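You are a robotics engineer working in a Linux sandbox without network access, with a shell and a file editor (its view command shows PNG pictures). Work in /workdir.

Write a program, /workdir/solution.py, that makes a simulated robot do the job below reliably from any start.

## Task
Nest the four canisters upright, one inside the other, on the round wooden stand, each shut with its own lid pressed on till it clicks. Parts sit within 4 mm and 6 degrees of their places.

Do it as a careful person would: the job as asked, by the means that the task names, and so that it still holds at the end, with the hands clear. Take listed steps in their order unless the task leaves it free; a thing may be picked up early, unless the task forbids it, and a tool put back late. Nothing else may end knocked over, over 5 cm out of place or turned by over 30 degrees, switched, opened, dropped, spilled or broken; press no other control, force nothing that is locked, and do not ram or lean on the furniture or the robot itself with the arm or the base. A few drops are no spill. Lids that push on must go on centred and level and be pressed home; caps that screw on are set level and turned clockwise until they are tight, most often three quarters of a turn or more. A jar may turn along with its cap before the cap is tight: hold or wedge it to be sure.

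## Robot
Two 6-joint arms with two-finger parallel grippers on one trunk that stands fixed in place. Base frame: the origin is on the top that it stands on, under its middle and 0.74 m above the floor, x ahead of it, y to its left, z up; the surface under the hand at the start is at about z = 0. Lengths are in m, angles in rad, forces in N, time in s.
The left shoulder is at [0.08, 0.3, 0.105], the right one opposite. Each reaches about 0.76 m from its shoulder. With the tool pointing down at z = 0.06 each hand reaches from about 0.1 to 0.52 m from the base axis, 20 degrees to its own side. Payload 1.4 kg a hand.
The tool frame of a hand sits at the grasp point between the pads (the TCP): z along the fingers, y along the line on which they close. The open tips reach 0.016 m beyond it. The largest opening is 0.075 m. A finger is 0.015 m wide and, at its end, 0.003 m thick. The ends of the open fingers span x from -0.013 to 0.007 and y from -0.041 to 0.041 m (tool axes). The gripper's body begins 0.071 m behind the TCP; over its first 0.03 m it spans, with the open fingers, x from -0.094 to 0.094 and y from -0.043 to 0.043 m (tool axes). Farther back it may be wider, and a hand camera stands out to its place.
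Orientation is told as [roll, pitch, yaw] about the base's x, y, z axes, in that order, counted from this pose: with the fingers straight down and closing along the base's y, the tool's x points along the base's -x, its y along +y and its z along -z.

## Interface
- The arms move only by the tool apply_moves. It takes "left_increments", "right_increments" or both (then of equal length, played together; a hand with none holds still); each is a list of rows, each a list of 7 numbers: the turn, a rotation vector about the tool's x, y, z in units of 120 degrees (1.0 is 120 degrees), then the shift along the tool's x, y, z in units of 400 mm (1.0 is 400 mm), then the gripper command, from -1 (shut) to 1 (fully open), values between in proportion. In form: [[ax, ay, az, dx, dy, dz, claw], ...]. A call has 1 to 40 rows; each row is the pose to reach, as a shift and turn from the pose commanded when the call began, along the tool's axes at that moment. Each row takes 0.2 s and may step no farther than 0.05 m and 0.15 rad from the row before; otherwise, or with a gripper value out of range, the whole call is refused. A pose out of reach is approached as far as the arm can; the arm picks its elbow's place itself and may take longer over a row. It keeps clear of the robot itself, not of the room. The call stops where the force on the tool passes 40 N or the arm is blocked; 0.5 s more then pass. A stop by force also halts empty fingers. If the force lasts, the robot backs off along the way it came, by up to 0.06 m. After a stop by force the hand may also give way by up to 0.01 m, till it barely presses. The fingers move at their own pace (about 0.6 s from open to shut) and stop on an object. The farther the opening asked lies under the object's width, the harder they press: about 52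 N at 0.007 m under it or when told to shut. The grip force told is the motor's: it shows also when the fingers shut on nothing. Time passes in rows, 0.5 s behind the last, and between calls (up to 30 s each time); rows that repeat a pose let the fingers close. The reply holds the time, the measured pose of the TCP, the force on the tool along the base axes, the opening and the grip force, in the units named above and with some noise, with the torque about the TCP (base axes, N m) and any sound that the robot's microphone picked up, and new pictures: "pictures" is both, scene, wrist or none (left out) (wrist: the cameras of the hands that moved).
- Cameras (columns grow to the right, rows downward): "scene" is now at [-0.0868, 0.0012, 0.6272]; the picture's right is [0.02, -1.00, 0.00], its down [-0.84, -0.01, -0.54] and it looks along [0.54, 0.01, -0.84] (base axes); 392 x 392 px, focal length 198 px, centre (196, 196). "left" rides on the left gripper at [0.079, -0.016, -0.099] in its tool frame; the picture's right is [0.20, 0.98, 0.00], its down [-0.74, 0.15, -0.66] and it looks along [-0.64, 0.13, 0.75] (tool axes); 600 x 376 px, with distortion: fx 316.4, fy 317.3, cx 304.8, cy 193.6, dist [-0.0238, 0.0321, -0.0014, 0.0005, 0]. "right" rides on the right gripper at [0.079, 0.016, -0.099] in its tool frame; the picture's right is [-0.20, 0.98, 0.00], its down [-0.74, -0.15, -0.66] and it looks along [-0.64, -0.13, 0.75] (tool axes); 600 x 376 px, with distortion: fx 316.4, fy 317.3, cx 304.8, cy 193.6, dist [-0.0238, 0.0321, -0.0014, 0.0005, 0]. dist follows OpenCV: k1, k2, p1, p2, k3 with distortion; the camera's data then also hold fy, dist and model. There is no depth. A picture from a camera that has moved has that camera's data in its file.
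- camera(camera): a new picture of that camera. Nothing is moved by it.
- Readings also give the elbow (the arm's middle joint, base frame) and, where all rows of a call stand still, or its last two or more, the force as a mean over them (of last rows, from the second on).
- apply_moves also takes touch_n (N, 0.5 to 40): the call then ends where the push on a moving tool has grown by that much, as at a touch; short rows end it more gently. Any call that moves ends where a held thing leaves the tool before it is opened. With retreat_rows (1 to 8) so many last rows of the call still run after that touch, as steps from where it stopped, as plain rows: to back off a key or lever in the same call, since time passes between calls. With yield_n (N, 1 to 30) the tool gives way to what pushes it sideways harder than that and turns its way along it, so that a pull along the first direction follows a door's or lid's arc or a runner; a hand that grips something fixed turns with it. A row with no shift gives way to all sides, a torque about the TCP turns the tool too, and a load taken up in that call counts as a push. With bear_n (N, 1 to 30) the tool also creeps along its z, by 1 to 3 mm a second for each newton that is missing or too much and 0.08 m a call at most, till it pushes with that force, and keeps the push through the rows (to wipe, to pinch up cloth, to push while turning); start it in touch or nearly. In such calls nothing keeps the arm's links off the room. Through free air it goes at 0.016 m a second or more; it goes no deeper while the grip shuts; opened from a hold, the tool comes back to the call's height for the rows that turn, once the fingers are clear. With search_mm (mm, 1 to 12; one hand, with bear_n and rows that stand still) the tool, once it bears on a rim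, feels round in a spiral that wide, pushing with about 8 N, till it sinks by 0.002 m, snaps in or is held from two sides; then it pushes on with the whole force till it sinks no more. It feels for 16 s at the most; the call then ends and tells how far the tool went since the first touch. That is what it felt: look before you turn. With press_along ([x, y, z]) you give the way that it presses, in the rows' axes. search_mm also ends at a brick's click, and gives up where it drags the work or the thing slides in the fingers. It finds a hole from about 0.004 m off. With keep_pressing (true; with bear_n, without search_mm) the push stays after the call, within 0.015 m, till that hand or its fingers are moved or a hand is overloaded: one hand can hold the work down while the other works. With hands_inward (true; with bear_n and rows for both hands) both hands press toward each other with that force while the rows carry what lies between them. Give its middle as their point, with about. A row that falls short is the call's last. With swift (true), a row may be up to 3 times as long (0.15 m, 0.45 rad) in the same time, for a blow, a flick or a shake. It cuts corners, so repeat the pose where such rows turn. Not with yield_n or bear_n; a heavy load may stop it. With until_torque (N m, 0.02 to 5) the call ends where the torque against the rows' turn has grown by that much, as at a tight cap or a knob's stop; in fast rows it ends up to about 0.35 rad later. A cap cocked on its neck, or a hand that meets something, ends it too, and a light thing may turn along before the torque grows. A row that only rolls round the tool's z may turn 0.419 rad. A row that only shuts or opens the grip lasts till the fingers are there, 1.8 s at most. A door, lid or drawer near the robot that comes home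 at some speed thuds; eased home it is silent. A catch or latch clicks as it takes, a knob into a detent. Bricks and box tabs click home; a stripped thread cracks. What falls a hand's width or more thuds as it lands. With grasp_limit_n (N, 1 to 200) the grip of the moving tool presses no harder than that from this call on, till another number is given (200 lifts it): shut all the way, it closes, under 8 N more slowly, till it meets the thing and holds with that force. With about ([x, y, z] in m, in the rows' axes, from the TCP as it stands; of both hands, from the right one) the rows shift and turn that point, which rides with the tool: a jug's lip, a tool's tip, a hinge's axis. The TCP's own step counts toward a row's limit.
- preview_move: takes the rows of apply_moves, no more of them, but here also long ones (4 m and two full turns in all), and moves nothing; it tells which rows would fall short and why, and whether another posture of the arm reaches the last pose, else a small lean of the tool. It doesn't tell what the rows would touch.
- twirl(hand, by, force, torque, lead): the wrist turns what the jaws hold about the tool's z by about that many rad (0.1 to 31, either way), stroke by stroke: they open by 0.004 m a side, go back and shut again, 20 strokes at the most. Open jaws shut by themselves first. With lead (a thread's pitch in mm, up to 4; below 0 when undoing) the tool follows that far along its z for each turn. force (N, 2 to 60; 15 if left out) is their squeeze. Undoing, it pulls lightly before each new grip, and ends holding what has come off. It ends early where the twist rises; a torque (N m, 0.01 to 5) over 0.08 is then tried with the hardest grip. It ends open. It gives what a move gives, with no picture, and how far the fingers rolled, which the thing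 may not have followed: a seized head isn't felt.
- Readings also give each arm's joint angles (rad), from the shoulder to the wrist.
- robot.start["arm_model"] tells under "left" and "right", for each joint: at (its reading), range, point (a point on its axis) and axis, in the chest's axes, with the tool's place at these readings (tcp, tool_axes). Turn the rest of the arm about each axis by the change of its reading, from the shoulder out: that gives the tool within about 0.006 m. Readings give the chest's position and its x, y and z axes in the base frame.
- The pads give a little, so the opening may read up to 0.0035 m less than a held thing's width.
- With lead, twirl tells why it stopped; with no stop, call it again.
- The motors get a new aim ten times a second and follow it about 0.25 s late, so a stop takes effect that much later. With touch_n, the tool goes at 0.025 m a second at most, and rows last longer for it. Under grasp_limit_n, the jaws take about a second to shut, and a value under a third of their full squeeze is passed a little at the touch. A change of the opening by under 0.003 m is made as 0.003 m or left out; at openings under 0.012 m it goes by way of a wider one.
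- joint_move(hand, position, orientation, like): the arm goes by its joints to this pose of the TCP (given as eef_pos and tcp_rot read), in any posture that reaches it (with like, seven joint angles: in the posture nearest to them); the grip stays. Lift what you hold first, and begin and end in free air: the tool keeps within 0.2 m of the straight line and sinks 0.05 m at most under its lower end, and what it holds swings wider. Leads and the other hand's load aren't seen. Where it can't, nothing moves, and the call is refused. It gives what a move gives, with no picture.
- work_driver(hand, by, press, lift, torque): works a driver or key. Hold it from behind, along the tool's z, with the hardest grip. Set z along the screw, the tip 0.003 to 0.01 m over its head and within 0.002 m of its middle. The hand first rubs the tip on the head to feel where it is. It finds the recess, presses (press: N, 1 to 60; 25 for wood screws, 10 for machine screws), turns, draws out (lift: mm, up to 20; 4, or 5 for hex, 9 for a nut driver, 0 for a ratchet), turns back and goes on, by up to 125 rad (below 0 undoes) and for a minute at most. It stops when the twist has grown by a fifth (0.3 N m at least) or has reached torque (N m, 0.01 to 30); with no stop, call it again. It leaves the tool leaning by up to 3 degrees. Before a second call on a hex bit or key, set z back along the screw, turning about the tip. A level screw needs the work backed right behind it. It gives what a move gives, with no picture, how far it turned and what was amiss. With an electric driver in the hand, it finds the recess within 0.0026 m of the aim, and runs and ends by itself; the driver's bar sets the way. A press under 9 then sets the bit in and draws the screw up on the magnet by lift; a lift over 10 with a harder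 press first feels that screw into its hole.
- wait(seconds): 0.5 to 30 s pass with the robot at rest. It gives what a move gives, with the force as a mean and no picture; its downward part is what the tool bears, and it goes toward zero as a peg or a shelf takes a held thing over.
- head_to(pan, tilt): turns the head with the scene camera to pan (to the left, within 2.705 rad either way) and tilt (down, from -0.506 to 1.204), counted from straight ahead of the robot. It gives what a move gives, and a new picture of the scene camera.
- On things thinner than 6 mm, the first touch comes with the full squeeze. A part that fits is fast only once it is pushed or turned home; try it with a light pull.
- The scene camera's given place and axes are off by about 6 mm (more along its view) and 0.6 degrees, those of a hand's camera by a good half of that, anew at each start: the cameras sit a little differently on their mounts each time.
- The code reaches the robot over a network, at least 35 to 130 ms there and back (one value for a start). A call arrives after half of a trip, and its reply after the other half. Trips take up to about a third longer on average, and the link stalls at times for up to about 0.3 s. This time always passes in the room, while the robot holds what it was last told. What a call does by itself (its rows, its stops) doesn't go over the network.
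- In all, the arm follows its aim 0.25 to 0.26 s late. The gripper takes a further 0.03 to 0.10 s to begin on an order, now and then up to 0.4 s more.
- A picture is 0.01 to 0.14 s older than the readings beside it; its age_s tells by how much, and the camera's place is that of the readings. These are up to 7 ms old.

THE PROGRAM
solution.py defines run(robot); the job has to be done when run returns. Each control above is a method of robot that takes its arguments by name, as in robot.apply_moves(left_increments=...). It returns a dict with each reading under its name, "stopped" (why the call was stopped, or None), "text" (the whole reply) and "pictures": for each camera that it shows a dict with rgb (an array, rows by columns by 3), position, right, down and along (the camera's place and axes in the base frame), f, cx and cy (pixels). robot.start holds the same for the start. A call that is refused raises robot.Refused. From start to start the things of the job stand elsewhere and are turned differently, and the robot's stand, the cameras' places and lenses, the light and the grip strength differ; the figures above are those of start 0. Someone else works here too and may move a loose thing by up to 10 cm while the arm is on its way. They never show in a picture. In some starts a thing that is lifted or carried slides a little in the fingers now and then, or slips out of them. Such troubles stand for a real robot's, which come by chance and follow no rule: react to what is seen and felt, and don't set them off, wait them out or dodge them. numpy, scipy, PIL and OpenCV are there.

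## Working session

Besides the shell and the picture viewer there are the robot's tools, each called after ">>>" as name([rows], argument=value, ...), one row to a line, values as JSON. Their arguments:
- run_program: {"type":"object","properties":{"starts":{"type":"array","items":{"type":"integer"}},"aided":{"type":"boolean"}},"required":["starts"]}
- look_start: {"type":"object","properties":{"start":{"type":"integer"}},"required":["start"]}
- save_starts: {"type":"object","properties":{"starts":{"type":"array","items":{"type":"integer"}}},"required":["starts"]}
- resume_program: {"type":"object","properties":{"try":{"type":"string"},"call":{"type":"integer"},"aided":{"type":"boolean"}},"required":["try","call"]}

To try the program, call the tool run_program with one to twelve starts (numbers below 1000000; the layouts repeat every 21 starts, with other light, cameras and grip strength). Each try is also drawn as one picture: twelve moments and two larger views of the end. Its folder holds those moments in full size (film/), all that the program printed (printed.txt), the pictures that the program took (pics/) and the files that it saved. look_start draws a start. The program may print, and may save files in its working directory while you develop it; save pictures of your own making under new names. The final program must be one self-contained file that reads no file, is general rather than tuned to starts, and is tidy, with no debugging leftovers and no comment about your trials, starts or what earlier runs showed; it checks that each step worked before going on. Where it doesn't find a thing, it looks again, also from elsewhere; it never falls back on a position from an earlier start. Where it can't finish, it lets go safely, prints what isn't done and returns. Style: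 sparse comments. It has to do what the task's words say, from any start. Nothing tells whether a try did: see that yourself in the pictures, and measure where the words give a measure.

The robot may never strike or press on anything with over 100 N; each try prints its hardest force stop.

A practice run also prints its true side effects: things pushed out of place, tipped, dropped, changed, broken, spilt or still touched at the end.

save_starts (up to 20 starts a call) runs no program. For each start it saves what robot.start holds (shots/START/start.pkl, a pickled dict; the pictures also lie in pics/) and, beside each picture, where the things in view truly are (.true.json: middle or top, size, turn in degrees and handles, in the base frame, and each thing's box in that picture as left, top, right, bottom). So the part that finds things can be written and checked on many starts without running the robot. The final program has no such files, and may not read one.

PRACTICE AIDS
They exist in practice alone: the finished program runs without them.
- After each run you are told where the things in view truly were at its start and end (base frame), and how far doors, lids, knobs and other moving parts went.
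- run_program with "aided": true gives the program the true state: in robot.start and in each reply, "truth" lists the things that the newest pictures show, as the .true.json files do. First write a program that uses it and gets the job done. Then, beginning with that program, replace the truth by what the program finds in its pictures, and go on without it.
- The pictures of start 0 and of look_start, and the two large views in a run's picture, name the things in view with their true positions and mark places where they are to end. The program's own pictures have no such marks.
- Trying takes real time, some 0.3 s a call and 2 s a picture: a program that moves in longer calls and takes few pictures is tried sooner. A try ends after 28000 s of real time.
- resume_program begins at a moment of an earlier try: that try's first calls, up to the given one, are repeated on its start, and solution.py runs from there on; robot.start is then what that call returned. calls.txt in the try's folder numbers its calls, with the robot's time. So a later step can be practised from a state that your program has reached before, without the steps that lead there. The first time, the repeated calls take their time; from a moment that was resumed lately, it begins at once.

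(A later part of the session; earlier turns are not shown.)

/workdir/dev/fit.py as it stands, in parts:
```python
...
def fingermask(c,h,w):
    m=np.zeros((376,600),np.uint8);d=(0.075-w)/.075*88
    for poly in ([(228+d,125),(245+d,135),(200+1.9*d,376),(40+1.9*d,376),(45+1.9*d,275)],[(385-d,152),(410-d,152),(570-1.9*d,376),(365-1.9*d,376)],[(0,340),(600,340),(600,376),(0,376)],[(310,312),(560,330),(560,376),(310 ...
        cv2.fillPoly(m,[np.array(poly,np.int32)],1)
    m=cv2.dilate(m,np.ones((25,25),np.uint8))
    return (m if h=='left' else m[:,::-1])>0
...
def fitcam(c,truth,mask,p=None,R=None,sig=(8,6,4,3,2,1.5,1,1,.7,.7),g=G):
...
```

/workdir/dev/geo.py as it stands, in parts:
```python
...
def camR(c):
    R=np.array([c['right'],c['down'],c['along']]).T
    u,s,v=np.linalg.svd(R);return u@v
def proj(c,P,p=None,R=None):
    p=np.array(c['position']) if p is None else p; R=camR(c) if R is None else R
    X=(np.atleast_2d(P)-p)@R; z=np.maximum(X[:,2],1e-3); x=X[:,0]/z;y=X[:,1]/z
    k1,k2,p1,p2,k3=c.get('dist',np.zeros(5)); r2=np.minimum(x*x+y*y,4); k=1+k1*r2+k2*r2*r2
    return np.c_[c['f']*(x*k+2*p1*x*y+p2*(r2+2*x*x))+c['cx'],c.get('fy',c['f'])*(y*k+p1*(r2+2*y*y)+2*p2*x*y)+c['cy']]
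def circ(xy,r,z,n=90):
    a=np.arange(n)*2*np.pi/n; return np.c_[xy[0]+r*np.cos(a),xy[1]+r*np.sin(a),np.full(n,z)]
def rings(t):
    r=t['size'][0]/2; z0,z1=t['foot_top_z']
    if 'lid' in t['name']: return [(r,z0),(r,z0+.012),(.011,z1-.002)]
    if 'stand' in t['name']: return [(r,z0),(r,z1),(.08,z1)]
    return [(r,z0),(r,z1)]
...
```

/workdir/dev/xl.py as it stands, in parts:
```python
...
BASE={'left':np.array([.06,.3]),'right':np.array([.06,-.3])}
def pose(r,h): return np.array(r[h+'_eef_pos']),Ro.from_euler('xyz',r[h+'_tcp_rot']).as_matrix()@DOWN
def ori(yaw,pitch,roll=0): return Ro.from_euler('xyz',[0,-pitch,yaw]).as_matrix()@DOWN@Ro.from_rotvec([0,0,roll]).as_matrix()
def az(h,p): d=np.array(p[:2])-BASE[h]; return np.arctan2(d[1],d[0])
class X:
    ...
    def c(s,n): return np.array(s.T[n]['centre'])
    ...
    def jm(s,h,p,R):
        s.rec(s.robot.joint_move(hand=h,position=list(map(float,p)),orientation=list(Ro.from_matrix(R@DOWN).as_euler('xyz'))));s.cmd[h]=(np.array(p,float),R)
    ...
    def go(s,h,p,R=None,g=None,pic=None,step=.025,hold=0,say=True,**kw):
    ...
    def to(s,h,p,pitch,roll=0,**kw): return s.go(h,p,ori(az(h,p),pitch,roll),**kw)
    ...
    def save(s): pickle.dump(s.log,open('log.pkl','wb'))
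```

View /workdir/dev/a.png

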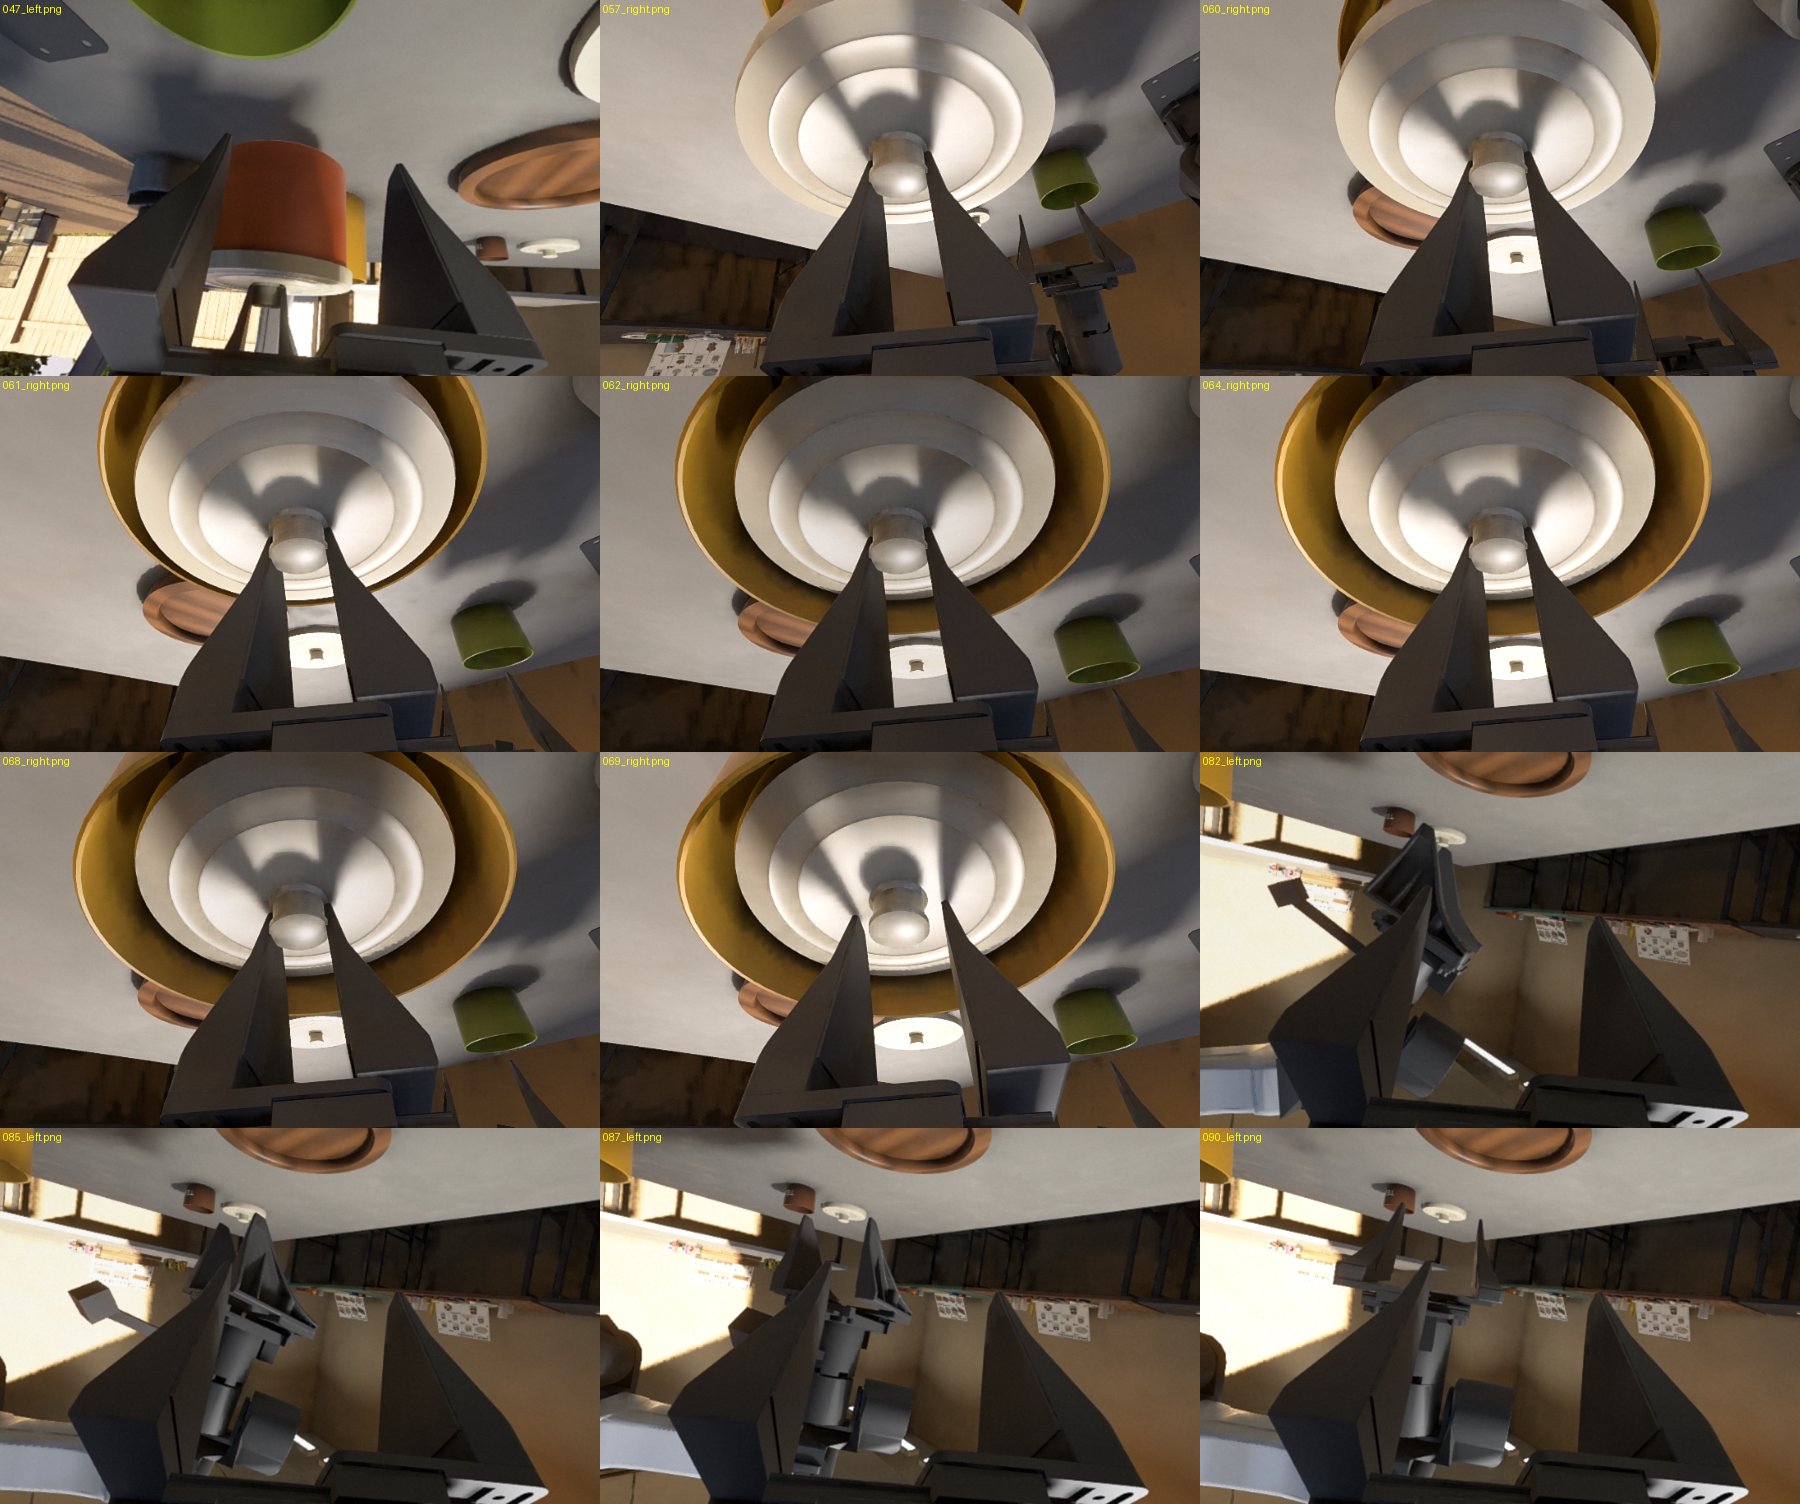

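```bash
cd /workdir; cat > solution.py <<'E'
import sys; sys.path.insert(0,'/workdir/dev')
from xl import *
def run(robot):
    x=X(robot)
    try: body(x,robot)
    finally: x.save()
def body(x,robot):
    st=x.c('wooden'); h='left' if st[1]>0 else 'right'; s=1 if h=='left' else -1; o='right' if h=='left' else 'left'
    for k in (h,o):
        p,R=pose(x.r,k); a=az(k,p); x.jm(k,[*(BASE[k]+.3*np.array([np.cos(a),np.sin(a)])),.2],ori(a,.4))
    x.to(o,[*(BASE[o]+[.2,-.15*s]),.2],.4)
    cmds=[]
    def pol(a,r,z,p,roll=0,**kw):
        a*=s; x.go(h,[*(BASE[h]+r*np.array([np.cos(a),np.sin(a)])),z],ori(a,p,roll),**kw); x.r['cmd']=x.cmd[h]
    for a in (.6,.25,-.1,-.45,-.8,-1.1):
        for r,z,p in ((.2,.165,.05),(.28,.2,.25),(.36,.165,.25),(.24,.17,.45)): pol(a,r,z,p,pic='wrist')
    for roll in (-1,-.5,.5,1): pol(-.3,.27,.165,.1,roll,pic='wrist')
    for d in ((.1,0,0,0),(-.1,0,0,0),(0,.03,0,0),(0,-.03,0,0),(0,0,.025,0),(0,0,-.02,0),(0,0,0,.1),(0,0,0,-.1)):
        b=np.array([-.3,.27,.17,.25]); pol(*(b+d)); pol(*b,pic='wrist')
    for k in range(8): pol(-.3+.003*k,.27,.17,.25)
    for k in range(8): pol(-.3+.003*(7-k),.27,.17,.25)
    for k in range(10): pol(-.3,.27+.001*k,.17,.25)
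    for k in range(10): pol(-.3,.27+.001*(9-k),.17,.25)
    for k in range(10): pol(-.3,.27,.17+.001*k,.25)
    for k in range(10): pol(-.3,.27,.17+.001*(9-k),.25)
    for k in range(6): pol(-.3,.27,.17,.25,hold=k)
E
```

```text
(no output)
```

>>> run_program(starts=[0,3,17], aided=true)

```text
start 0: the program ran to its end; ended at 117 s after 109 calls; force stops 0; side effects: none; picture: runs/007_start0/film.png
truly, at the start (base frame, m): wooden stand middle [0.465, -0.042, 0.011], turned 91.0 degrees; flour canister middle [0.174, -0.15, 0.062], turned -10.0 degrees; sugar canister middle [0.195, 0.091, 0.048], turned -82.0 degrees; coffee canister middle [0.243, 0.283, 0.035], turned 107.0 degrees; tea canister middle [0.487, -0.395, 0.021], turned -108.0 degrees; large canister lid middle [0.485, 0.16, 0.014], turned 0.0 degrees; medium canister lid middle [0.537, -0.239, 0.014], turned -77.0 degrees; small canister lid middle [0.607, -0.439, 0.014], turned 12.0 degrees; tiny canister lid middle [0.458, 0.323, 0.014], turned 73.0 degrees
truly, at the end (base frame, m): wooden stand middle [0.465, -0.042, 0.011], turned 91.0 degrees; flour canister middle [0.174, -0.15, 0.062], turned -10.0 degrees; sugar canister middle [0.195, 0.091, 0.048], turned -82.0 degrees; coffee canister middle [0.243, 0.283, 0.035], turned 107.0 degrees; tea canister middle [0.487, -0.395, 0.021], turned -108.0 degrees; large canister lid middle [0.485, 0.16, 0.014], turned 0.0 degrees; medium canister lid middle [0.537, -0.239, 0.014], turned -77.0 degrees; small canister lid middle [0.607, -0.439, 0.014], turned 12.0 degrees; tiny canister lid middle [0.458, 0.323, 0.014], turned 73.0 degrees
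.1  0.3 -0.2] None F [-0.2, -0.4, -0.7] [0.02, -0.05, -0.02] w 0.0749 0.0 t 100.0 {}
GO 93 right [ 0.3179 -0.2202  0.179 ] err [-0.   0.7 -2.2] [-0.1  0.3 -0.1] None F [-0.7, -0.9, -2.1] [0.0, -0.01, 0.0] w 0.0749 0.1 t 100.8 {}
GO 94 right [ 0.3179 -0.2202  0.179 ] err [ 0.1  0.8 -2.2] [-0.1  0.3 -0.1] None F [-1.4, -0.9, -2.4] [-0.03, 0.0, 0.02] w 0.0749 0.1 t 101.6 {}
GO 95 right [ 0.3179 -0.2202  0.178 ] err [ 0.1  0.7 -1.1] [-0.1  0.3 -0.1] None F [-0.7, 0.0, 0.3] [0.01, -0.04, 0.0] w 0.0749 0.1 t 102.4 {}
GO 96 right [ 0.3179 -0.2202  0.177 ] err [ 0.1  0.6 -0.1] [-0.1  0.3 -0.2] None F [0.0, 0.5, -0.1] [0.01, 0.0, 0.01] w 0.0749 0.1 t 103.2 {}
GO 97 right [ 0.3179 -0.2202  0.176 ] err [0.3 0.6 0.8] [-0.1  0.2 -0.2] None F [0.0, 0.1, 1.7] [-0.03, 0.03, -0.01] w 0.0749 0.0 t 104.0 {}
GO 98 right [ 0.3179 -0.2202  0.175 ] err [0.4 0.5 1.3] [-0.1  0.2 -0.2] None F [1.4, -0.2, 0.6] [-0.02, 0.04, 0.01] w 0.0749 0.0 t 104.8 {}
GO 99 right [ 0.3179 -0.2202  0.174 ] err [0.3 0.3 0.3] [-0.1  0.3 -0.2] None F [1.4, 0.6, 1.6] [-0.01, 0.06, 0.01] w 0.0749 0.1 t 105.5 {}
GO 100 right [ 0.3179 -0.2202  0.173 ] err [-0.7  0.6 -0.7] [-0.2  0.6 -0.1] None F [-0.5, -0.4, -1.2] [-0.03, -0.01, 0.04] w 0.0749 0.1 t 106.3 {}
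GO 101 right [ 0.3179 -0.2202  0.172 ] err [-0.9  0.2 -0.3] [-0.2  0.5 -0.1] None F [1.8, 0.6, 0.6] [-0.01, 0.03, 0.0] w 0.0749 0.1 t 107.1 {}
GO 102 right [ 0.3179 -0.2202  0.171 ] err [0.1 0.2 0.4] [-0.1  0.3 -0.2] None F [1.7, 0.0, 0.1] [-0.02, 0.02, 0.01] w 0.0749 0.2 t 107.9 {}
GO 103 right [ 0.3179 -0.2202  0.17  ] err [0.8 0.6 1.4] [-0.   0.1 -0.2] None F [1.0, -0.2, 1.1] [-0.03, 0.05, 0.04] w 0.0749 0.1 t 108.7 {}
GO 104 right [ 0.3179 -0.2202  0.17  ] err [0.8 0.6 1.4] [-0.   0.1 -0.2] None F [1.5, 1.2, 1.6] [-0.06, 0.05, 0.02] w 0.0749 0.0 t 109.5 {}
GO 105 right [ 0.3179 -0.2202  0.17  ] err [0.8 0.6 1.4] [-0.1  0.2 -0.2] None F [0.9, 0.7, 1.5] [-0.03, 0.0, 0.01] w 0.0749 0.0 t 110.7 {}
GO 106 right [ 0.3179 -0.2202  0.17  ] err [0.7 0.6 1.3] [-0.1  0.2 -0.2] None F [0.9, 0.0, 1.2] [-0.04, 0.02, 0.01] w 0.0749 0.1 t 111.9 {}
GO 107 right [ 0.3179 -0.2202  0.17  ] err [0.7 0.6 1.3] [-0.1  0.2 -0.2] None F [1.0, 1.0, 1.2] [-0.01, 0.02, 0.03] w 0.0749 0.1 t 113.3 {}
GO 108 right [ 0.3179 -0.2202  0.17  ] err [0.7 0.5 1.3] [-0.1  0.2 -0.2] None F [0.1, 0.9, 1.6] [-0.04, 0.08, -0.02] w 0.0749 0.1 t 114.9 {}
GO 109 right [ 0.3179 -0.2202  0.17  ] err [0.7 0.5 1.2] [-0.1  0.2 -0.2] None F [0.8, -0.1, 1.0] [0.01, 0.04, 0.0] w 0.0749 0.0 t 116.7 {}

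start 3: the program ran to its end; ended at 122 s after 109 calls; force stops 0; side effects: none; picture: runs/007_start3/film.png
truly, at the start (base frame, m): wooden stand middle [0.38, 0.248, 0.011], turned -90.0 degrees; flour canister middle [0.474, 0.466, 0.062], turned -89.0 degrees; sugar canister middle [0.618, 0.17, 0.048], turned -83.0 degrees; coffee canister middle [0.44, 0.011, 0.035], turned -105.0 degrees; tea canister middle [0.369, 0.613, 0.021], turned 52.0 degrees; large canister lid middle [0.26, 0.028, 0.014], turned -174.0 degrees; medium canister lid middle [0.286, 0.435, 0.014], turned -180.0 degrees; small canister lid middle [0.214, 0.598, 0.014], turned -42.0 degrees; tiny canister lid middle [0.414, -0.218, 0.014], turned 108.0 degrees
truly, at the end (base frame, m): wooden stand middle [0.38, 0.248, 0.011], turned -90.0 degrees; flour canister middle [0.474, 0.466, 0.062], turned -89.0 degrees; sugar canister middle [0.618, 0.17, 0.048], turned -83.0 degrees; coffee canister middle [0.44, 0.011, 0.035], turned -105.0 degrees; tea canister middle [0.369, 0.613, 0.021], turned 52.0 degrees; large canister lid middle [0.26, 0.028, 0.014], turned -174.0 degrees; medium canister lid middle [0.286, 0.435, 0.014], turned -180.0 degrees; tiny canister lid middle [0.414, -0.218, 0.014], turned 108.0 degrees
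] [0.3 0.5 0. ] None F [-0.1, 0.5, -1.3] [0.02, 0.0, -0.02] w 0.075 0.0 t 104.0 {}
GO 92 left [0.3179 0.2202 0.178 ] err [ 0.3  0.2 -3.8] [0.3 0.5 0. ] None F [0.0, 0.4, -1.6] [0.01, -0.03, 0.0] w 0.075 0.0 t 104.8 {}
GO 93 left [0.3179 0.2202 0.179 ] err [ 0.7 -0.1 -2.6] [ 0.2  0.2 -0. ] None F [-0.9, 0.6, -1.6] [0.0, -0.03, 0.0] w 0.075 0.1 t 105.6 {}
GO 94 left [0.3179 0.2202 0.179 ] err [ 0.7 -0.1 -2.5] [ 0.2  0.2 -0. ] None F [-0.4, 0.3, -2.1] [0.01, -0.02, -0.02] w 0.075 0.1 t 106.4 {}
GO 95 left [0.3179 0.2202 0.178 ] err [ 0.7 -0.  -1.5] [0.2 0.2 0.1] None F [0.6, 0.8, -0.7] [-0.02, -0.03, 0.01] w 0.075 0.1 t 107.2 {}
GO 96 left [0.3179 0.2202 0.177 ] err [ 0.7  0.1 -0.5] [0.2 0.2 0.1] None F [2.0, -0.1, 0.3] [0.0, -0.03, 0.0] w 0.075 0.1 t 108.0 {}
GO 97 left [0.3179 0.2202 0.176 ] err [0.7 0.1 0.1] [0.2 0.2 0.1] None F [2.4, -0.4, 0.9] [0.02, -0.03, -0.02] w 0.075 0.1 t 108.8 {}
GO 98 left [0.3179 0.2202 0.175 ] err [ 0.4  0.3 -0.6] [0.2 0.4 0.1] None F [2.2, -0.5, 2.1] [0.0, 0.02, -0.01] w 0.075 0.1 t 109.6 {}
GO 99 left [0.3179 0.2202 0.174 ] err [0.4 0.3 0.4] [0.2 0.4 0.1] None F [1.9, 0.4, 1.5] [0.03, 0.04, -0.01] w 0.075 0.0 t 110.4 {}
GO 100 left [0.3179 0.2202 0.173 ] err [0.2 0.8 0.6] [0.2 0.4 0.1] None F [1.0, -0.8, 0.6] [0.03, 0.01, -0.01] w 0.075 0.0 t 111.2 {}
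GO 101 left [0.3179 0.2202 0.172 ] err [0.8 0.1 0.9] [0.2 0.2 0.1] None F [2.3, -0.2, 0.9] [0.01, 0.04, 0.0] w 0.075 0.0 t 112.0 {}
GO 102 left [0.3179 0.2202 0.171 ] err [0.6 0.5 0.7] [0.2 0.2 0.1] None F [2.1, -0.5, 1.6] [0.02, 0.02, -0.01] w 0.075 0.1 t 112.8 {}
GO 103 left [0.3179 0.2202 0.17  ] err [0.3 0.6 0.2] [0.2 0.4 0.1] None F [2.3, -1.8, 1.5] [0.04, 0.05, -0.07] w 0.075 0.0 t 113.6 {}
GO 104 left [0.3179 0.2202 0.17  ] err [0.3 0.6 0.2] [0.2 0.4 0.1] None F [1.6, -0.1, 1.6] [0.02, 0.03, 0.0] w 0.075 0.1 t 114.4 {}
GO 105 left [0.3179 0.2202 0.17  ] err [0.3 0.6 0.2] [0.2 0.4 0.1] None F [2.1, -1.1, 0.7] [0.02, 0.01, 0.04] w 0.075 0.0 t 115.4 {}
GO 106 left [0.3179 0.2202 0.17  ] err [0.2 0.7 0.1] [0.3 0.5 0.1] None F [1.7, -0.2, 1.3] [0.03, 0.06, 0.01] w 0.075 0.1 t 116.6 {}
GO 107 left [0.3179 0.2202 0.17  ] err [0.2 0.7 0.1] [0.3 0.5 0.1] None F [2.0, -1.2, 1.3] [0.0, 0.03, -0.01] w 0.075 0.0 t 118.0 {}
GO 108 left [0.3179 0.2202 0.17  ] err [0.2 0.7 0.1] [0.3 0.5 0.1] None F [2.4, -1.1, 1.6] [0.02, -0.01, 0.0] w 0.075 0.1 t 119.7 {}
GO 109 left [0.3179 0.2202 0.17  ] err [0.1 0.7 0.1] [0.3 0.5 0.1] None F [1.8, -0.6, 0.7] [0.0, 0.05, -0.01] w 0.075 0.1 t 121.5 {}

start 17: the program ran to its end; ended at 117 s after 109 calls; force stops 0; side effects: none; picture: runs/007_start17/film.png
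truly, at the start (base frame, m): wooden stand middle [0.375, -0.25, 0.011], turned -90.0 degrees; flour canister middle [0.518, 0.015, 0.062], turned 178.0 degrees; sugar canister middle [0.587, -0.308, 0.048], turned -117.0 degrees; coffee canister middle [0.438, -0.473, 0.035], turned -96.0 degrees; tea canister middle [0.429, 0.157, 0.021], turned 152.0 degrees; large canister lid middle [0.299, -0.451, 0.014], turned -180.0 degrees; medium canister lid middle [0.158, -0.158, 0.014], turned -163.0 degrees; small canister lid middle [0.154, 0.06, 0.014], turned 80.0 degrees; tiny canister lid middle [0.416, -0.647, 0.014], turned 54.0 degrees
truly, at the end (base frame, m): wooden stand middle [0.375, -0.25, 0.011], turned -90.0 degrees; flour canister middle [0.518, 0.015, 0.062], turned 178.0 degrees; sugar canister middle [0.587, -0.308, 0.048], turned -117.0 degrees; coffee canister middle [0.438, -0.473, 0.035], turned -96.0 degrees; tea canister middle [0.429, 0.157, 0.021], turned 152.0 degrees; large canister lid middle [0.299, -0.451, 0.014], turned -180.0 degrees; medium canister lid middle [0.158, -0.158, 0.014], turned -163.0 degrees; small canister lid middle [0.154, 0.06, 0.014], turned 80.0 degrees; tiny canister lid middle [0.416, -0.647, 0.014], turned 54.0 degrees
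, 0.1] [0.0, -0.03, -0.01] w 0.0751 0.0 t 100.5 {}
GO 93 right [ 0.3179 -0.2202  0.179 ] err [ 0.2 -0.5 -2.4] [-0.2  0.2 -0. ] None F [-1.5, 0.3, -1.9] [-0.03, -0.01, -0.04] w 0.0751 0.0 t 101.3 {}
GO 94 right [ 0.3179 -0.2202  0.179 ] err [ 0.3 -0.6 -2.4] [-0.2  0.2 -0. ] None F [-0.7, -1.2, -2.5] [0.0, -0.03, -0.01] w 0.0751 0.0 t 102.1 {}
GO 95 right [ 0.3179 -0.2202  0.178 ] err [ 0.3 -0.6 -1.3] [-0.2  0.2 -0. ] None F [0.4, -0.2, -1.8] [-0.01, -0.02, 0.01] w 0.0751 0.1 t 102.9 {}
GO 96 right [ 0.3179 -0.2202  0.177 ] err [ 0.2 -0.3 -0.3] [-0.2  0.2 -0. ] None F [0.8, 1.0, -0.7] [0.0, 0.01, 0.02] w 0.0751 0.1 t 103.7 {}
GO 97 right [ 0.3179 -0.2202  0.176 ] err [ 0.3 -0.6  0.7] [-0.2  0.2 -0. ] None F [0.7, 0.3, 0.8] [0.01, 0.02, -0.01] w 0.0751 0.0 t 104.5 {}
GO 98 right [ 0.3179 -0.2202  0.175 ] err [ 0.6 -0.7 -0. ] [-0.2  0.2 -0.1] None F [1.7, 0.6, 2.7] [-0.04, 0.04, -0.02] w 0.0751 0.1 t 105.3 {}
GO 99 right [ 0.3179 -0.2202  0.174 ] err [-0.3 -0.7  0.1] [-0.2  0.4 -0. ] None F [2.6, -0.3, 1.5] [0.0, 0.04, 0.0] w 0.0751 0.0 t 106.0 {}
GO 100 right [ 0.3179 -0.2202  0.173 ] err [-0.7 -0.5 -0. ] [-0.2  0.4 -0. ] None F [3.5, 1.0, 2.8] [-0.03, 0.04, -0.01] w 0.0751 0.1 t 106.8 {}
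GO 101 right [ 0.3179 -0.2202  0.172 ] err [-0.6 -0.3  0.3] [-0.2  0.4 -0. ] None F [1.9, -0.2, 2.7] [0.01, 0.07, -0.01] w 0.0751 0.1 t 107.6 {}
GO 102 right [ 0.3179 -0.2202  0.171 ] err [-0.6 -0.4  1.3] [-0.2  0.4 -0. ] None F [2.0, 0.3, 1.0] [0.02, 0.03, 0.0] w 0.0751 0.1 t 108.4 {}
GO 103 right [ 0.3179 -0.2202  0.17  ] err [-0.1 -0.3  0.8] [-0.2  0.4 -0. ] None F [0.7, 1.2, 2.2] [0.04, 0.05, -0.01] w 0.0751 0.0 t 109.2 {}
GO 104 right [ 0.3179 -0.2202  0.17  ] err [-0.1 -0.3  0.8] [-0.2  0.4 -0. ] None F [1.0, 0.3, 0.5] [-0.01, 0.03, 0.0] w 0.0751 0.1 t 110.0 {}
GO 105 right [ 0.3179 -0.2202  0.17  ] err [-0.1 -0.3  0.8] [-0.2  0.4 -0. ] None F [1.3, 0.4, 0.5] [-0.02, 0.05, -0.01] w 0.0751 0.0 t 111.0 {}
GO 106 right [ 0.3179 -0.2202  0.17  ] err [-0.2 -0.3  0.7] [-0.2  0.4 -0. ] None F [2.3, 0.0, 1.2] [-0.05, 0.04, 0.02] w 0.0751 0.1 t 112.2 {}
GO 107 right [ 0.3179 -0.2202  0.17  ] err [-0.2 -0.3  0.7] [-0.2  0.4 -0. ] None F [2.0, 0.4, 0.8] [-0.05, 0.05, -0.02] w 0.0751 0.1 t 113.6 {}
GO 108 right [ 0.3179 -0.2202  0.17  ] err [-0.2 -0.3  0.7] [-0.2  0.4 -0. ] None F [1.2, 0.4, 2.4] [0.03, 0.0, -0.01] w 0.0751 0.1 t 115.2 {}
GO 109 right [ 0.3179 -0.2202  0.17  ] err [-0.3 -0.3  0.6] [-0.2  0.4 -0. ] None F [1.6, 0.2, 1.0] [0.02, 0.05, -0.04] w 0.0751 0.1 t 117.0 {}
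```

```bash
cd /workdir/dev; cat > kin.py <<'E'
import numpy as np
from scipy.spatial.transform import Rotation as Ro
def rotv(w): return Ro.from_rotvec(w).as_matrix()
def logr(R): return Ro.from_matrix(R).as_rotvec()
PT=np.array([[.06,.3,.064],[.08,.3,.105],[.08,.3,.369],[.325,.3,.429],[.3645,.3,.355],[.325,.3,.3198]]);AX=np.array([[0,0,-1.],[0,1,0],[0,1,0],[0,1,0],[1,0,0],[0,0,1]]);Q0=np.array([0,0,1,1,1,0])*np.pi/2
TCP=np.array([.281,.3,.1888])
def fk(h,q):
    s=np.array([1,1 if h=='left' else -1,1.]);R=np.eye(3);p=np.zeros(3);O=[];A=[]
    for i in range(6):
        P=PT[i]*s;a=AX[i]*s*s[1];O.append(R@P+p);A.append(R@a)
        Ri=rotv(a*(q[i]-Q0[i]));p=p+R@(P-Ri@P);R=R@Ri
    t=R@(TCP*s)+p;O=np.array(O);A=np.array(A)
    return t,R@np.diag([-1.,1,-1]),np.r_[np.cross(A,t-O).T,A.T],O
def ik(h,p,R,q):
    q=np.array(q,float)
    for _ in range(20):
        t,T,J,_=fk(h,q);e=np.r_[p-t,logr(R@T.T)]
        q+=np.linalg.solve(J.T@J+1e-8*np.eye(6),J.T@e)
        if abs(e).max()<1e-7: break
    return q
def jq(r,h): return np.delete(r[h+'_joint angles'],2)
E
cat > t2.py <<'E'
from geo import *
from kin import *
L=pickle.load(open('../runs/007_start0/log.pkl','rb'));h='right';qp=None
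np.set_printoptions(precision=1,suppress=True,linewidth=200,formatter={'float':lambda x:'%6.1f'%x})
for i,r in enumerate(L):
    if 'cmd' not in r: continue
    q=jq(r,h);p,R=pose(r,h);t,T,J,_=fk(h,q);qc=ik(h,*r['cmd'],q)
    if qp is not None and i<90: print(i,'dcmd',(qc-qp)*1e3,'err',(q-qc)*1e3,'fk',(t-p)*1e3,logr(T@R.T)*1e3)
    qp=qc
E
python3 t2.py
```

```text
5 dcmd [   0.0  149.1 -287.4  -61.7    0.0    0.0] err [   7.0   -6.6   14.9   -2.0    2.2    5.0] fk [  -0.0    0.1   -0.0] [  -0.5    0.9    0.6]
6 dcmd [  -0.0  284.0 -186.6  -97.4   -0.0   -0.0] err [  -2.0   -8.6    9.5    1.4    0.2    2.0] fk [   0.0    0.5    0.1] [   1.6    1.8    2.0]
7 dcmd [   0.0 -646.6  638.6 -192.1    0.0    0.0] err [   1.0   17.0  -18.1    9.5    2.2   -2.0] fk [   0.1   -0.1    0.2] [  -0.6    0.9   -0.3]
8 dcmd [ 350.0  213.4 -164.6  351.2   -0.0    0.0] err [  -7.0    0.6   -2.5    0.3    2.2    2.0] fk [   0.4   -0.1   -0.1] [  -0.2   -0.6   -1.0]
9 dcmd [  -0.0  149.1 -287.4  -61.7    0.0   -0.0] err [   2.0   -5.6    0.9    8.0    2.2    3.0] fk [   0.1   -0.4   -0.0] [  -1.5   -0.2   -0.4]
10 dcmd [  -0.0  284.0 -186.6  -97.4    0.0   -0.0] err [  -3.0   -4.6   -3.5    9.4    2.2    2.0] fk [  -0.3   -0.5    0.1] [  -0.3    1.5   -0.2]
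11 dcmd [   0.0 -646.6  638.6 -192.1    0.0    0.0] err [  -5.0   15.0  -22.1   15.5    0.2   -2.0] fk [  -0.3    0.1    0.3] [   0.3   -1.7    0.6]
12 dcmd [ 350.0  213.4 -164.6  351.2   -0.0   -0.0] err [   1.0   -6.4   11.5   -6.7    3.2    7.0] fk [   0.1    0.0   -0.2] [   1.2   -0.5    0.1]
13 dcmd [   0.0  149.1 -287.4  -61.7    0.0    0.0] err [  -2.0   -3.6    0.9    8.0    2.2   -0.0] fk [   0.3   -0.1   -0.1] [  -2.1   -0.8   -0.5]
14 dcmd [  -0.0  284.0 -186.6  -97.4    0.0   -0.0] err [   3.0  -11.6   14.5   -0.6    2.2    2.0] fk [  -0.0    0.2   -0.1] [   0.3    0.4    0.0]
15 dcmd [  -0.0 -646.6  638.6 -192.1   -0.0   -0.0] err [   8.0   10.0   -6.1    6.5    5.2    5.0] fk [  -0.0   -0.1   -0.0] [  -0.8    0.3    1.1]
16 dcmd [ 350.0  213.4 -164.6  351.2    0.0    0.0] err [  -1.0   -2.4   13.5  -13.7    2.2    0.0] fk [   0.0    0.5   -0.0] [  -0.4    0.3    2.0]
17 dcmd [   0.0  149.1 -287.4  -61.7    0.0    0.0] err [   4.0    1.4   -3.1    5.0    3.2    5.0] fk [  -0.1    0.4    0.1] [   0.3   -0.5    1.9]
18 dcmd [  -0.0  284.0 -186.6  -97.4    0.0   -0.0] err [  -1.0   -2.6    2.5    6.4    3.2    3.0] fk [  -0.5    0.0    0.0] [  -0.6    0.2    0.8]
19 dcmd [  -0.0 -646.6  638.6 -192.1    0.0   -0.0] err [   4.0   12.0  -11.1    9.5    5.2    5.0] fk [  -0.3   -0.6   -0.4] [  -2.1    0.5   -1.3]
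20 dcmd [ 350.0  213.4 -164.6  351.2    0.0   -0.0] err [   3.0    0.6    2.5   -7.7    0.2    2.0] fk [   0.0    0.0    0.5] [   1.8   -1.9   -0.0]
21 dcmd [   0.0  149.1 -287.4  -61.7    0.0    0.0] err [   3.0   -3.6    8.9    1.0    2.2    2.0] fk [   0.0    0.0    0.0] [   0.6   -0.2    0.0]
22 dcmd [  -0.0  284.0 -186.6  -97.4    0.0   -0.0] err [  -1.0  -13.6   10.5    9.4    2.2    0.0] fk [   0.3   -0.2    0.5] [   0.3   -0.6   -0.0]
23 dcmd [  -0.0 -646.6  638.6 -192.1   -0.0   -0.0] err [   6.0    7.0  -11.1    8.5    5.2    7.0] fk [  -0.2    0.0   -0.2] [  -0.9    1.1    0.3]
24 dcmd [ 300.0  213.4 -164.6  351.2    0.0    0.0] err [  -4.0   -4.4    4.5   -4.7    3.2   -3.0] fk [   0.2    0.2    0.2] [   0.8    0.3   -2.0]
25 dcmd [  -0.0  149.1 -287.4  -61.7   -0.0   -0.0] err [  -9.0   -5.6    5.9    1.0    3.2   -7.0] fk [   0.2   -0.1    0.2] [   0.5   -0.2    0.2]
26 dcmd [   0.0  284.0 -186.6  -97.4    0.0    0.0] err [  -4.0   -6.6    5.5    2.4    3.2   -3.0] fk [   0.1    0.2    0.2] [   0.5   -0.2   -0.9]
27 dcmd [   0.0 -646.6  638.6 -192.1    0.0    0.0] err [   0.0    7.0  -13.1    9.5    3.2   -3.0] fk [  -0.2    0.3    0.1] [  -0.2    0.5    0.5]
28 dcmd [-667.2  364.4 -302.3  288.8   13.2 -867.8] err [  -1.8  -10.4   15.2   -8.3  -11.0    1.8] fk [  -0.4   -0.1    0.0] [  -0.2    0.4    0.5]
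29 dcmd [ -60.7   50.5  -58.3    7.2   -6.0  439.6] err [   1.8   -4.9    1.6    0.5    2.0   -9.8] fk [   0.1   -0.1    0.4] [  -1.4   -1.4    0.7]
30 dcmd [-144.3    0.0   -0.0    0.0  -14.4  856.4] err [   6.2   12.1   -8.4    5.5    7.4   -6.2] fk [  -0.3   -0.7    0.1] [  -1.7    1.6    0.3]
31 dcmd [ -60.7  -50.5   58.3   -7.2   -6.0  439.6] err [   5.8    6.6   -3.8    3.7    6.4   -1.8] fk [  -0.4   -0.1   -0.1] [  -0.7    2.2    2.1]
32 dcmd [  32.8  -67.2   36.4 -120.1   13.2 -867.8] err [  -1.0    4.8   -4.2    4.8    2.2    3.0] fk [   0.4    0.0    0.2] [   0.6   -0.5    0.0]
33 dcmd [ 100.0    0.0   -0.0    0.0    0.0    0.0] err [   4.0    2.8   -2.2    4.8    2.2    7.0] fk [   0.2    0.2    0.4] [   1.6   -0.1    0.2]
34 dcmd [ 100.0   -0.0    0.0    0.0    0.0    0.0] err [  -0.0    4.8   -4.2    4.8    2.2    7.0] fk [   0.3    0.1    0.0] [  -0.2   -0.7   -0.3]
35 dcmd [-100.0   -0.0    0.0   -0.0    0.0    0.0] err [  11.0    2.8    0.8    1.8    2.2    2.0] fk [  -0.3    0.3   -0.0] [  -0.2    1.4    2.0]
36 dcmd [  -0.0  113.7 -113.7    0.0    0.0   -0.0] err [   5.0   -7.9   12.5   -3.2    2.2    2.0] fk [  -0.1   -0.0   -0.2] [   0.2    0.5   -1.0]
37 dcmd [  -0.0 -113.7  113.7   -0.0   -0.0   -0.0] err [   9.0   11.8  -11.2   -0.2    3.2    3.0] fk [   0.2   -0.2    0.0] [  -0.5    0.3    0.8]
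38 dcmd [  -0.0 -112.0   98.6   13.4   -0.0   -0.0] err [  11.0    6.8   -6.8   -6.6    3.2    5.0] fk [   0.4    0.1    0.3] [   0.3   -0.5    0.9]
39 dcmd [   0.0  112.0  -98.6  -13.4    0.0    0.0] err [   5.0   -9.2   14.8   -2.2    2.2    3.0] fk [  -0.2   -0.2   -0.3] [   0.1    1.5    0.0]
40 dcmd [  -0.0   22.0 -122.7  100.8    0.0   -0.0] err [   7.0   -2.2    5.5   -4.9    2.2    3.0] fk [   0.1   -0.3    0.1] [   0.7   -0.4   -1.0]
41 dcmd [   0.0  -22.0  122.7 -100.8    0.0    0.0] err [   5.0   14.8  -12.2    3.8    2.2    2.0] fk [  -0.0   -0.1    0.2] [   0.4   -0.5    1.0]
42 dcmd [  -0.0  -10.6   90.0  -79.4    0.0   -0.0] err [   7.0   23.4  -20.2    6.2    2.2    3.0] fk [  -0.2   -0.1   -0.1] [   0.4    0.5    0.0]
43 dcmd [  -0.0   10.6  -90.0   79.4   -0.0   -0.0] err [   7.0   14.8    0.8   -9.2    2.2    3.0] fk [   0.4    0.2    0.3] [   0.7   -0.4    0.0]
44 dcmd [   0.0  -92.6   94.1 -101.5    0.0    0.0] err [   2.0   16.4  -16.3    7.4    2.2    2.0] fk [  -0.3   -0.2    0.0] [  -1.8    0.9   -0.6]
45 dcmd [  -0.0   92.6  -94.1  101.5   -0.0   -0.0] err [   2.0   -4.2    6.8   -7.2    0.2    2.0] fk [   0.2   -0.0    0.3] [   0.8   -1.4    0.0]
46 dcmd [   0.0   92.6  -93.4  100.8    0.0    0.0] err [   4.0   -5.9    7.2   -5.0    0.2    2.0] fk [  -0.2   -0.2    0.1] [  -0.3    1.4   -2.0]
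47 dcmd [  -0.0  -92.6   93.4 -100.8    0.0   -0.0] err [   4.0    9.8   -9.2    8.8    2.2    2.0] fk [  -0.2   -0.2    0.2] [  -1.7   -0.1   -0.5]
48 dcmd [  -0.0    0.0   -0.0    0.0    0.0   -0.0] err [   4.0    9.8   -9.2    8.8    0.2    2.0] fk [  -0.2    0.2    0.2] [   0.1    0.5    0.0]
49 dcmd [  -3.0   -0.0    0.0   -0.0    0.0    0.0] err [   5.0    9.8   -9.2    8.8    0.2    2.0] fk [  -0.1    0.0    0.2] [   0.1    0.5    0.0]
50 dcmd [  -3.0   -0.0    0.0   -0.0    0.0   -0.0] err [   8.0    9.8   -9.2    8.8    2.2    5.0] fk [  -0.1   -0.1    0.2] [  -1.0    0.1   -0.4]
51 dcmd [  -3.0   -0.0    0.0   -0.0   -0.0   -0.0] err [   7.0    9.8   -6.2    4.8    2.2    5.0] fk [   0.4   -0.3    0.0] [  -0.7   -0.8   -2.4]
52 dcmd [  -3.0    0.0   -0.0    0.0    0.0    0.0] err [   5.0    7.8   -6.2    4.8    2.2    2.0] fk [   0.3   -0.3    0.7] [  -0.8   -3.0   -1.5]
53 dcmd [  -3.0   -0.0    0.0   -0.0    0.0    0.0] err [   6.0    7.8   -6.2    4.8    2.2    3.0] fk [   0.4   -0.2    0.6] [   1.2   -2.3    0.0]
54 dcmd [  -3.0    0.0    0.0   -0.0    0.0   -0.0] err [   9.0    7.8   -6.2    4.8    2.2    3.0] fk [   0.4   -0.2    0.6] [  -0.6   -2.9   -0.4]
55 dcmd [  -3.0   -0.0    0.0    0.0   -0.0   -0.0] err [   9.0    7.8   -6.2    4.8    2.2    3.0] fk [   0.3    0.1    0.5] [   1.2   -2.3    0.0]
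56 dcmd [   0.0    0.0    0.0    0.0    0.0    0.0] err [   9.0    7.8   -6.2    4.8    2.2    3.0] fk [   0.3    0.0    0.5] [   1.2   -2.3    0.0]
57 dcmd [   3.0    0.0   -0.0    0.0    0.0    0.0] err [   8.0    7.8   -6.2    4.8    2.2    3.0] fk [  -0.1    0.4    0.6] [  -0.6   -2.9    1.6]
58 dcmd [   3.0   -0.0   -0.0    0.0    0.0    0.0] err [   5.0    7.8   -4.2    4.8    2.2    3.0] fk [  -0.1   -0.4    0.1] [   0.1    1.5   -1.0]
59 dcmd [   3.0    0.0   -0.0    0.0    0.0    0.0] err [   2.0    7.8   -4.2    4.8    2.2    3.0] fk [  -0.2   -0.2    0.2] [   0.1    1.5    1.0]
60 dcmd [   3.0    0.0    0.0    0.0    0.0    0.0] err [   2.0    5.8   -4.2    4.8    2.2    5.0] fk [  -0.1   -0.1    0.2] [  -0.7   -0.8   -0.4]
61 dcmd [   3.0    0.0    0.0    0.0    0.0    0.0] err [  -1.0    5.8   -4.2    4.8    2.2    5.0] fk [  -0.1   -0.1    0.2] [  -0.7   -0.8   -0.4]
62 dcmd [   3.0    0.0   -0.0    0.0    0.0   -0.0] err [   0.0    5.8   -4.2    4.8    2.2    2.0] fk [  -0.1   -0.0    0.2] [  -1.7   -0.1   -0.5]
63 dcmd [   3.0   -0.0    0.0    0.0    0.0    0.0] err [  -2.0    5.8   -4.2    4.8    2.2    3.0] fk [   0.1   -0.4   -0.0] [  -1.5   -0.0   -2.4]
64 dcmd [   0.0    0.0    0.0    0.0    0.0    0.0] err [  -2.0    5.8   -4.2    4.8    2.2    3.0] fk [   0.1   -0.4   -0.0] [  -1.5   -0.0   -2.4]
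65 dcmd [   0.0    3.8   -3.5   -0.2    0.0    0.0] err [  -2.0    2.0   -0.7    5.1    2.2    2.0] fk [   0.0   -0.3   -0.0] [  -1.7   -0.1    0.5]
66 dcmd [  -0.0    3.8   -3.6   -0.2    0.0   -0.0] err [  -2.0   -1.7    2.9    2.3    2.2    2.0] fk [  -0.2   -0.6    0.1] [  -1.4   -1.1   -1.5]
67 dcmd [   0.0    3.8   -3.6   -0.2    0.0    0.0] err [   0.0   -5.5    6.5    2.4    2.2    3.0] fk [  -0.4   -0.1    0.2] [  -1.2   -1.0   -0.4]
68 dcmd [   0.0    3.8   -3.6   -0.2    0.0    0.0] err [   4.0   -9.3   10.0    2.6    2.2    5.0] fk [  -0.1    0.0    0.1] [  -0.7   -0.8   -0.4]
69 dcmd [  -0.0    3.8   -3.6   -0.2    0.0   -0.0] err [   2.0   -7.0    6.7    2.8    2.2    3.0] fk [   0.1    0.0   -0.0] [  -1.5   -0.0    1.6]
70 dcmd [   0.0    3.8   -3.6   -0.1    0.0    0.0] err [  -2.0   -5.8    3.3    2.9    0.2    3.0] fk [   0.0   -0.2   -0.4] [   0.1    1.5    0.0]
71 dcmd [  -0.0    3.8   -3.6   -0.1    0.0   -0.0] err [  -0.0   -4.6    3.9    3.1    2.2    3.0] fk [  -0.3   -0.6   -0.0] [  -1.5   -0.0   -0.4]
72 dcmd [   0.0    3.8   -3.7   -0.1    0.0    0.0] err [  -2.0   -3.3    3.6    3.2    0.2    3.0] fk [  -0.0   -0.1    0.2] [   0.7   -0.4    0.0]
73 dcmd [   0.0    3.8   -3.7   -0.1    0.0    0.0] err [  -0.0   -3.1    0.2    3.3    2.2    3.0] fk [   0.2   -0.4    0.2] [  -1.5   -0.0   -0.5]
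74 dcmd [   0.0    0.0    0.0    0.0    0.0    0.0] err [  -0.0   -3.1    0.2    3.3    2.2    3.0] fk [   0.2   -0.4    0.1] [  -1.5   -0.0   -0.5]
75 dcmd [  -0.0   -3.8    3.7    0.1    0.0   -0.0] err [  -0.0    0.7   -3.4    3.2    0.2    3.0] fk [   0.0    0.0    0.1] [   0.4    0.5    0.0]
76 dcmd [  -0.0   -3.8    3.7    0.1    0.0   -0.0] err [  -0.0    4.4   -7.1    3.1    2.2    3.0] fk [   0.3   -0.6   -0.0] [  -1.5   -0.0   -0.5]
77 dcmd [   0.0   -3.8    3.6    0.1    0.0   -0.0] err [  -0.0    8.2  -10.7    2.9    2.2    3.0] fk [   0.3   -0.6   -0.0] [  -1.5   -0.0   -0.5]
78 dcmd [  -0.0   -3.8    3.6    0.1    0.0   -0.0] err [   2.0   10.0  -12.3    2.8    2.2    3.0] fk [  -0.2   -0.4   -0.0] [  -1.2   -1.0    0.5]
79 dcmd [   0.0   -3.8    3.6    0.2    0.0    0.0] err [   2.0   11.7  -12.0    2.6    2.2    3.0] fk [   0.1   -0.2    0.2] [  -1.5   -0.0    1.6]
80 dcmd [  -0.0   -3.8    3.6    0.2    0.0   -0.0] err [   2.0   12.5   -8.5    2.4    2.2    3.0] fk [   0.1   -0.5   -0.1] [  -1.5   -0.0   -0.4]
81 dcmd [  -0.0   -3.8    3.6    0.2    0.0   -0.0] err [   2.0   11.3   -5.1    2.3    2.2    3.0] fk [  -0.3   -0.3   -0.1] [  -1.8    0.9    1.6]
82 dcmd [   0.0   -3.8    3.6    0.2    0.0    0.0] err [   2.0    9.0   -5.7    2.1    0.2    3.0] fk [  -0.1    0.1    0.1] [   0.4    0.5    2.0]
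83 dcmd [   0.0   -3.8    3.5    0.2    0.0    0.0] err [   2.0   11.8   -9.2    1.8    2.2    3.0] fk [   0.1   -0.6    0.0] [  -1.5   -0.0    0.6]
84 dcmd [   0.0    0.0    0.0    0.0    0.0    0.0] err [   2.0   11.8   -9.2    1.8    2.2    3.0] fk [   0.1   -0.6    0.0] [  -1.5   -0.0    0.6]
85 dcmd [  -0.0    0.7   -4.7    4.0    0.0   -0.0] err [   2.0    9.1   -4.5   -2.2    2.2    3.0] fk [   0.1   -0.5    0.4] [  -0.9   -1.9    0.6]
86 dcmd [  -0.0    0.7   -4.7    4.0    0.0   -0.0] err [   2.0    8.4    0.2   -3.1    2.2    3.0] fk [   0.2    0.2    0.1] [  -0.6   -2.9    1.6]
87 dcmd [  -0.0    0.7   -4.7    4.0    0.0   -0.0] err [   2.0    7.7    4.9   -3.1    2.2    3.0] fk [  -0.2   -0.2    0.2] [  -1.5   -0.0   -0.4]
88 dcmd [   0.0    0.7   -4.7    4.0    0.0    0.0] err [   0.0    6.9    4.6   -2.1    2.2    3.0] fk [  -0.1   -0.2    0.2] [  -1.5   -0.0    0.6]
89 dcmd [   0.0    0.8   -4.8    4.0    0.0   -0.0] err [   0.0    6.2    2.4   -1.1    2.2    3.0] fk [  -0.1   -0.5    0.4] [  -1.5   -0.0    0.6]
```

```bash
cd /workdir/dev; cat > t3.py <<'E'
from fit import *
L=pickle.load(open('../runs/007_start0/log.pkl','rb'))
for i in (9,13,17,21):
    r=L[i];h='right';c=r['pictures'][h]
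    m=fingermask(c,h,r[h+'_gripper_width'])
    R=camR(c)@np.eye(3);tp,tR=pose(r,h)
    R=Ro.from_rotvec(tR@np.radians([.3,1.6,.5])).as_matrix()@R;p=c['position']+tR@[.003,.002,-.003]
    p,R,o=fitcam(c,L[0]['truth'],m,p,R,sig=(6,4,3,3,2,2,1.5,1,1,.7,.7))
    print(i,np.mean(o['w']>.04))
    for t in r['truth']:
        if 'box' not in t: continue
        u=np.vstack([proj(c,circ(t['centre'],a,z,360),p,R) for a,z in rings(t)])
        print('  ',t['name'],t['box'],np.round(np.r_[u.min(0),u.max(0)],1))
E
python3 t3.py
```

```text
9 0.8205882352941176
13 0.7189542483660131
17 0.8297872340425532
21 0.8854337152209493
```

```bash
cd /workdir/dev; python3 -c "
import pickle
L=pickle.load(open('../runs/007_start0/log.pkl','rb'))
print(L[9]['truth'][:2]);print(L[0]['truth'][:2])"; ls ../runs/007_start0/pics | head -12
```

```text
[{'name': 'wooden stand', 'centre': [0.465, -0.042, 0.011], 'size': [0.196, 0.196, 0.022], 'yaw': 91.0, 'tilt': 0, 'foot_top_z': [0.0, 0.022]}, {'name': 'flour canister', 'centre': [0.174, -0.15, 0.062], 'size': [0.156, 0.156, 0.123], 'yaw': -10.0, 'tilt': 0, 'foot_top_z': [0.0, 0.123]}]
[{'name': 'wooden stand', 'centre': [0.465, -0.042, 0.011], 'size': [0.196, 0.196, 0.022], 'yaw': 91.0, 'tilt': 0, 'foot_top_z': [0.0, 0.022]}, {'name': 'flour canister', 'centre': [0.174, -0.15, 0.062], 'size': [0.156, 0.156, 0.123], 'yaw': -10.0, 'tilt': 0, 'foot_top_z': [0.0, 0.123]}]
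000_left.json
000_left.png
000_right.json
000_right.png
000_scene.json
000_scene.png
004_right.json
004_right.png
006_right.json
006_right.png
007_right.json
007_right.png
```

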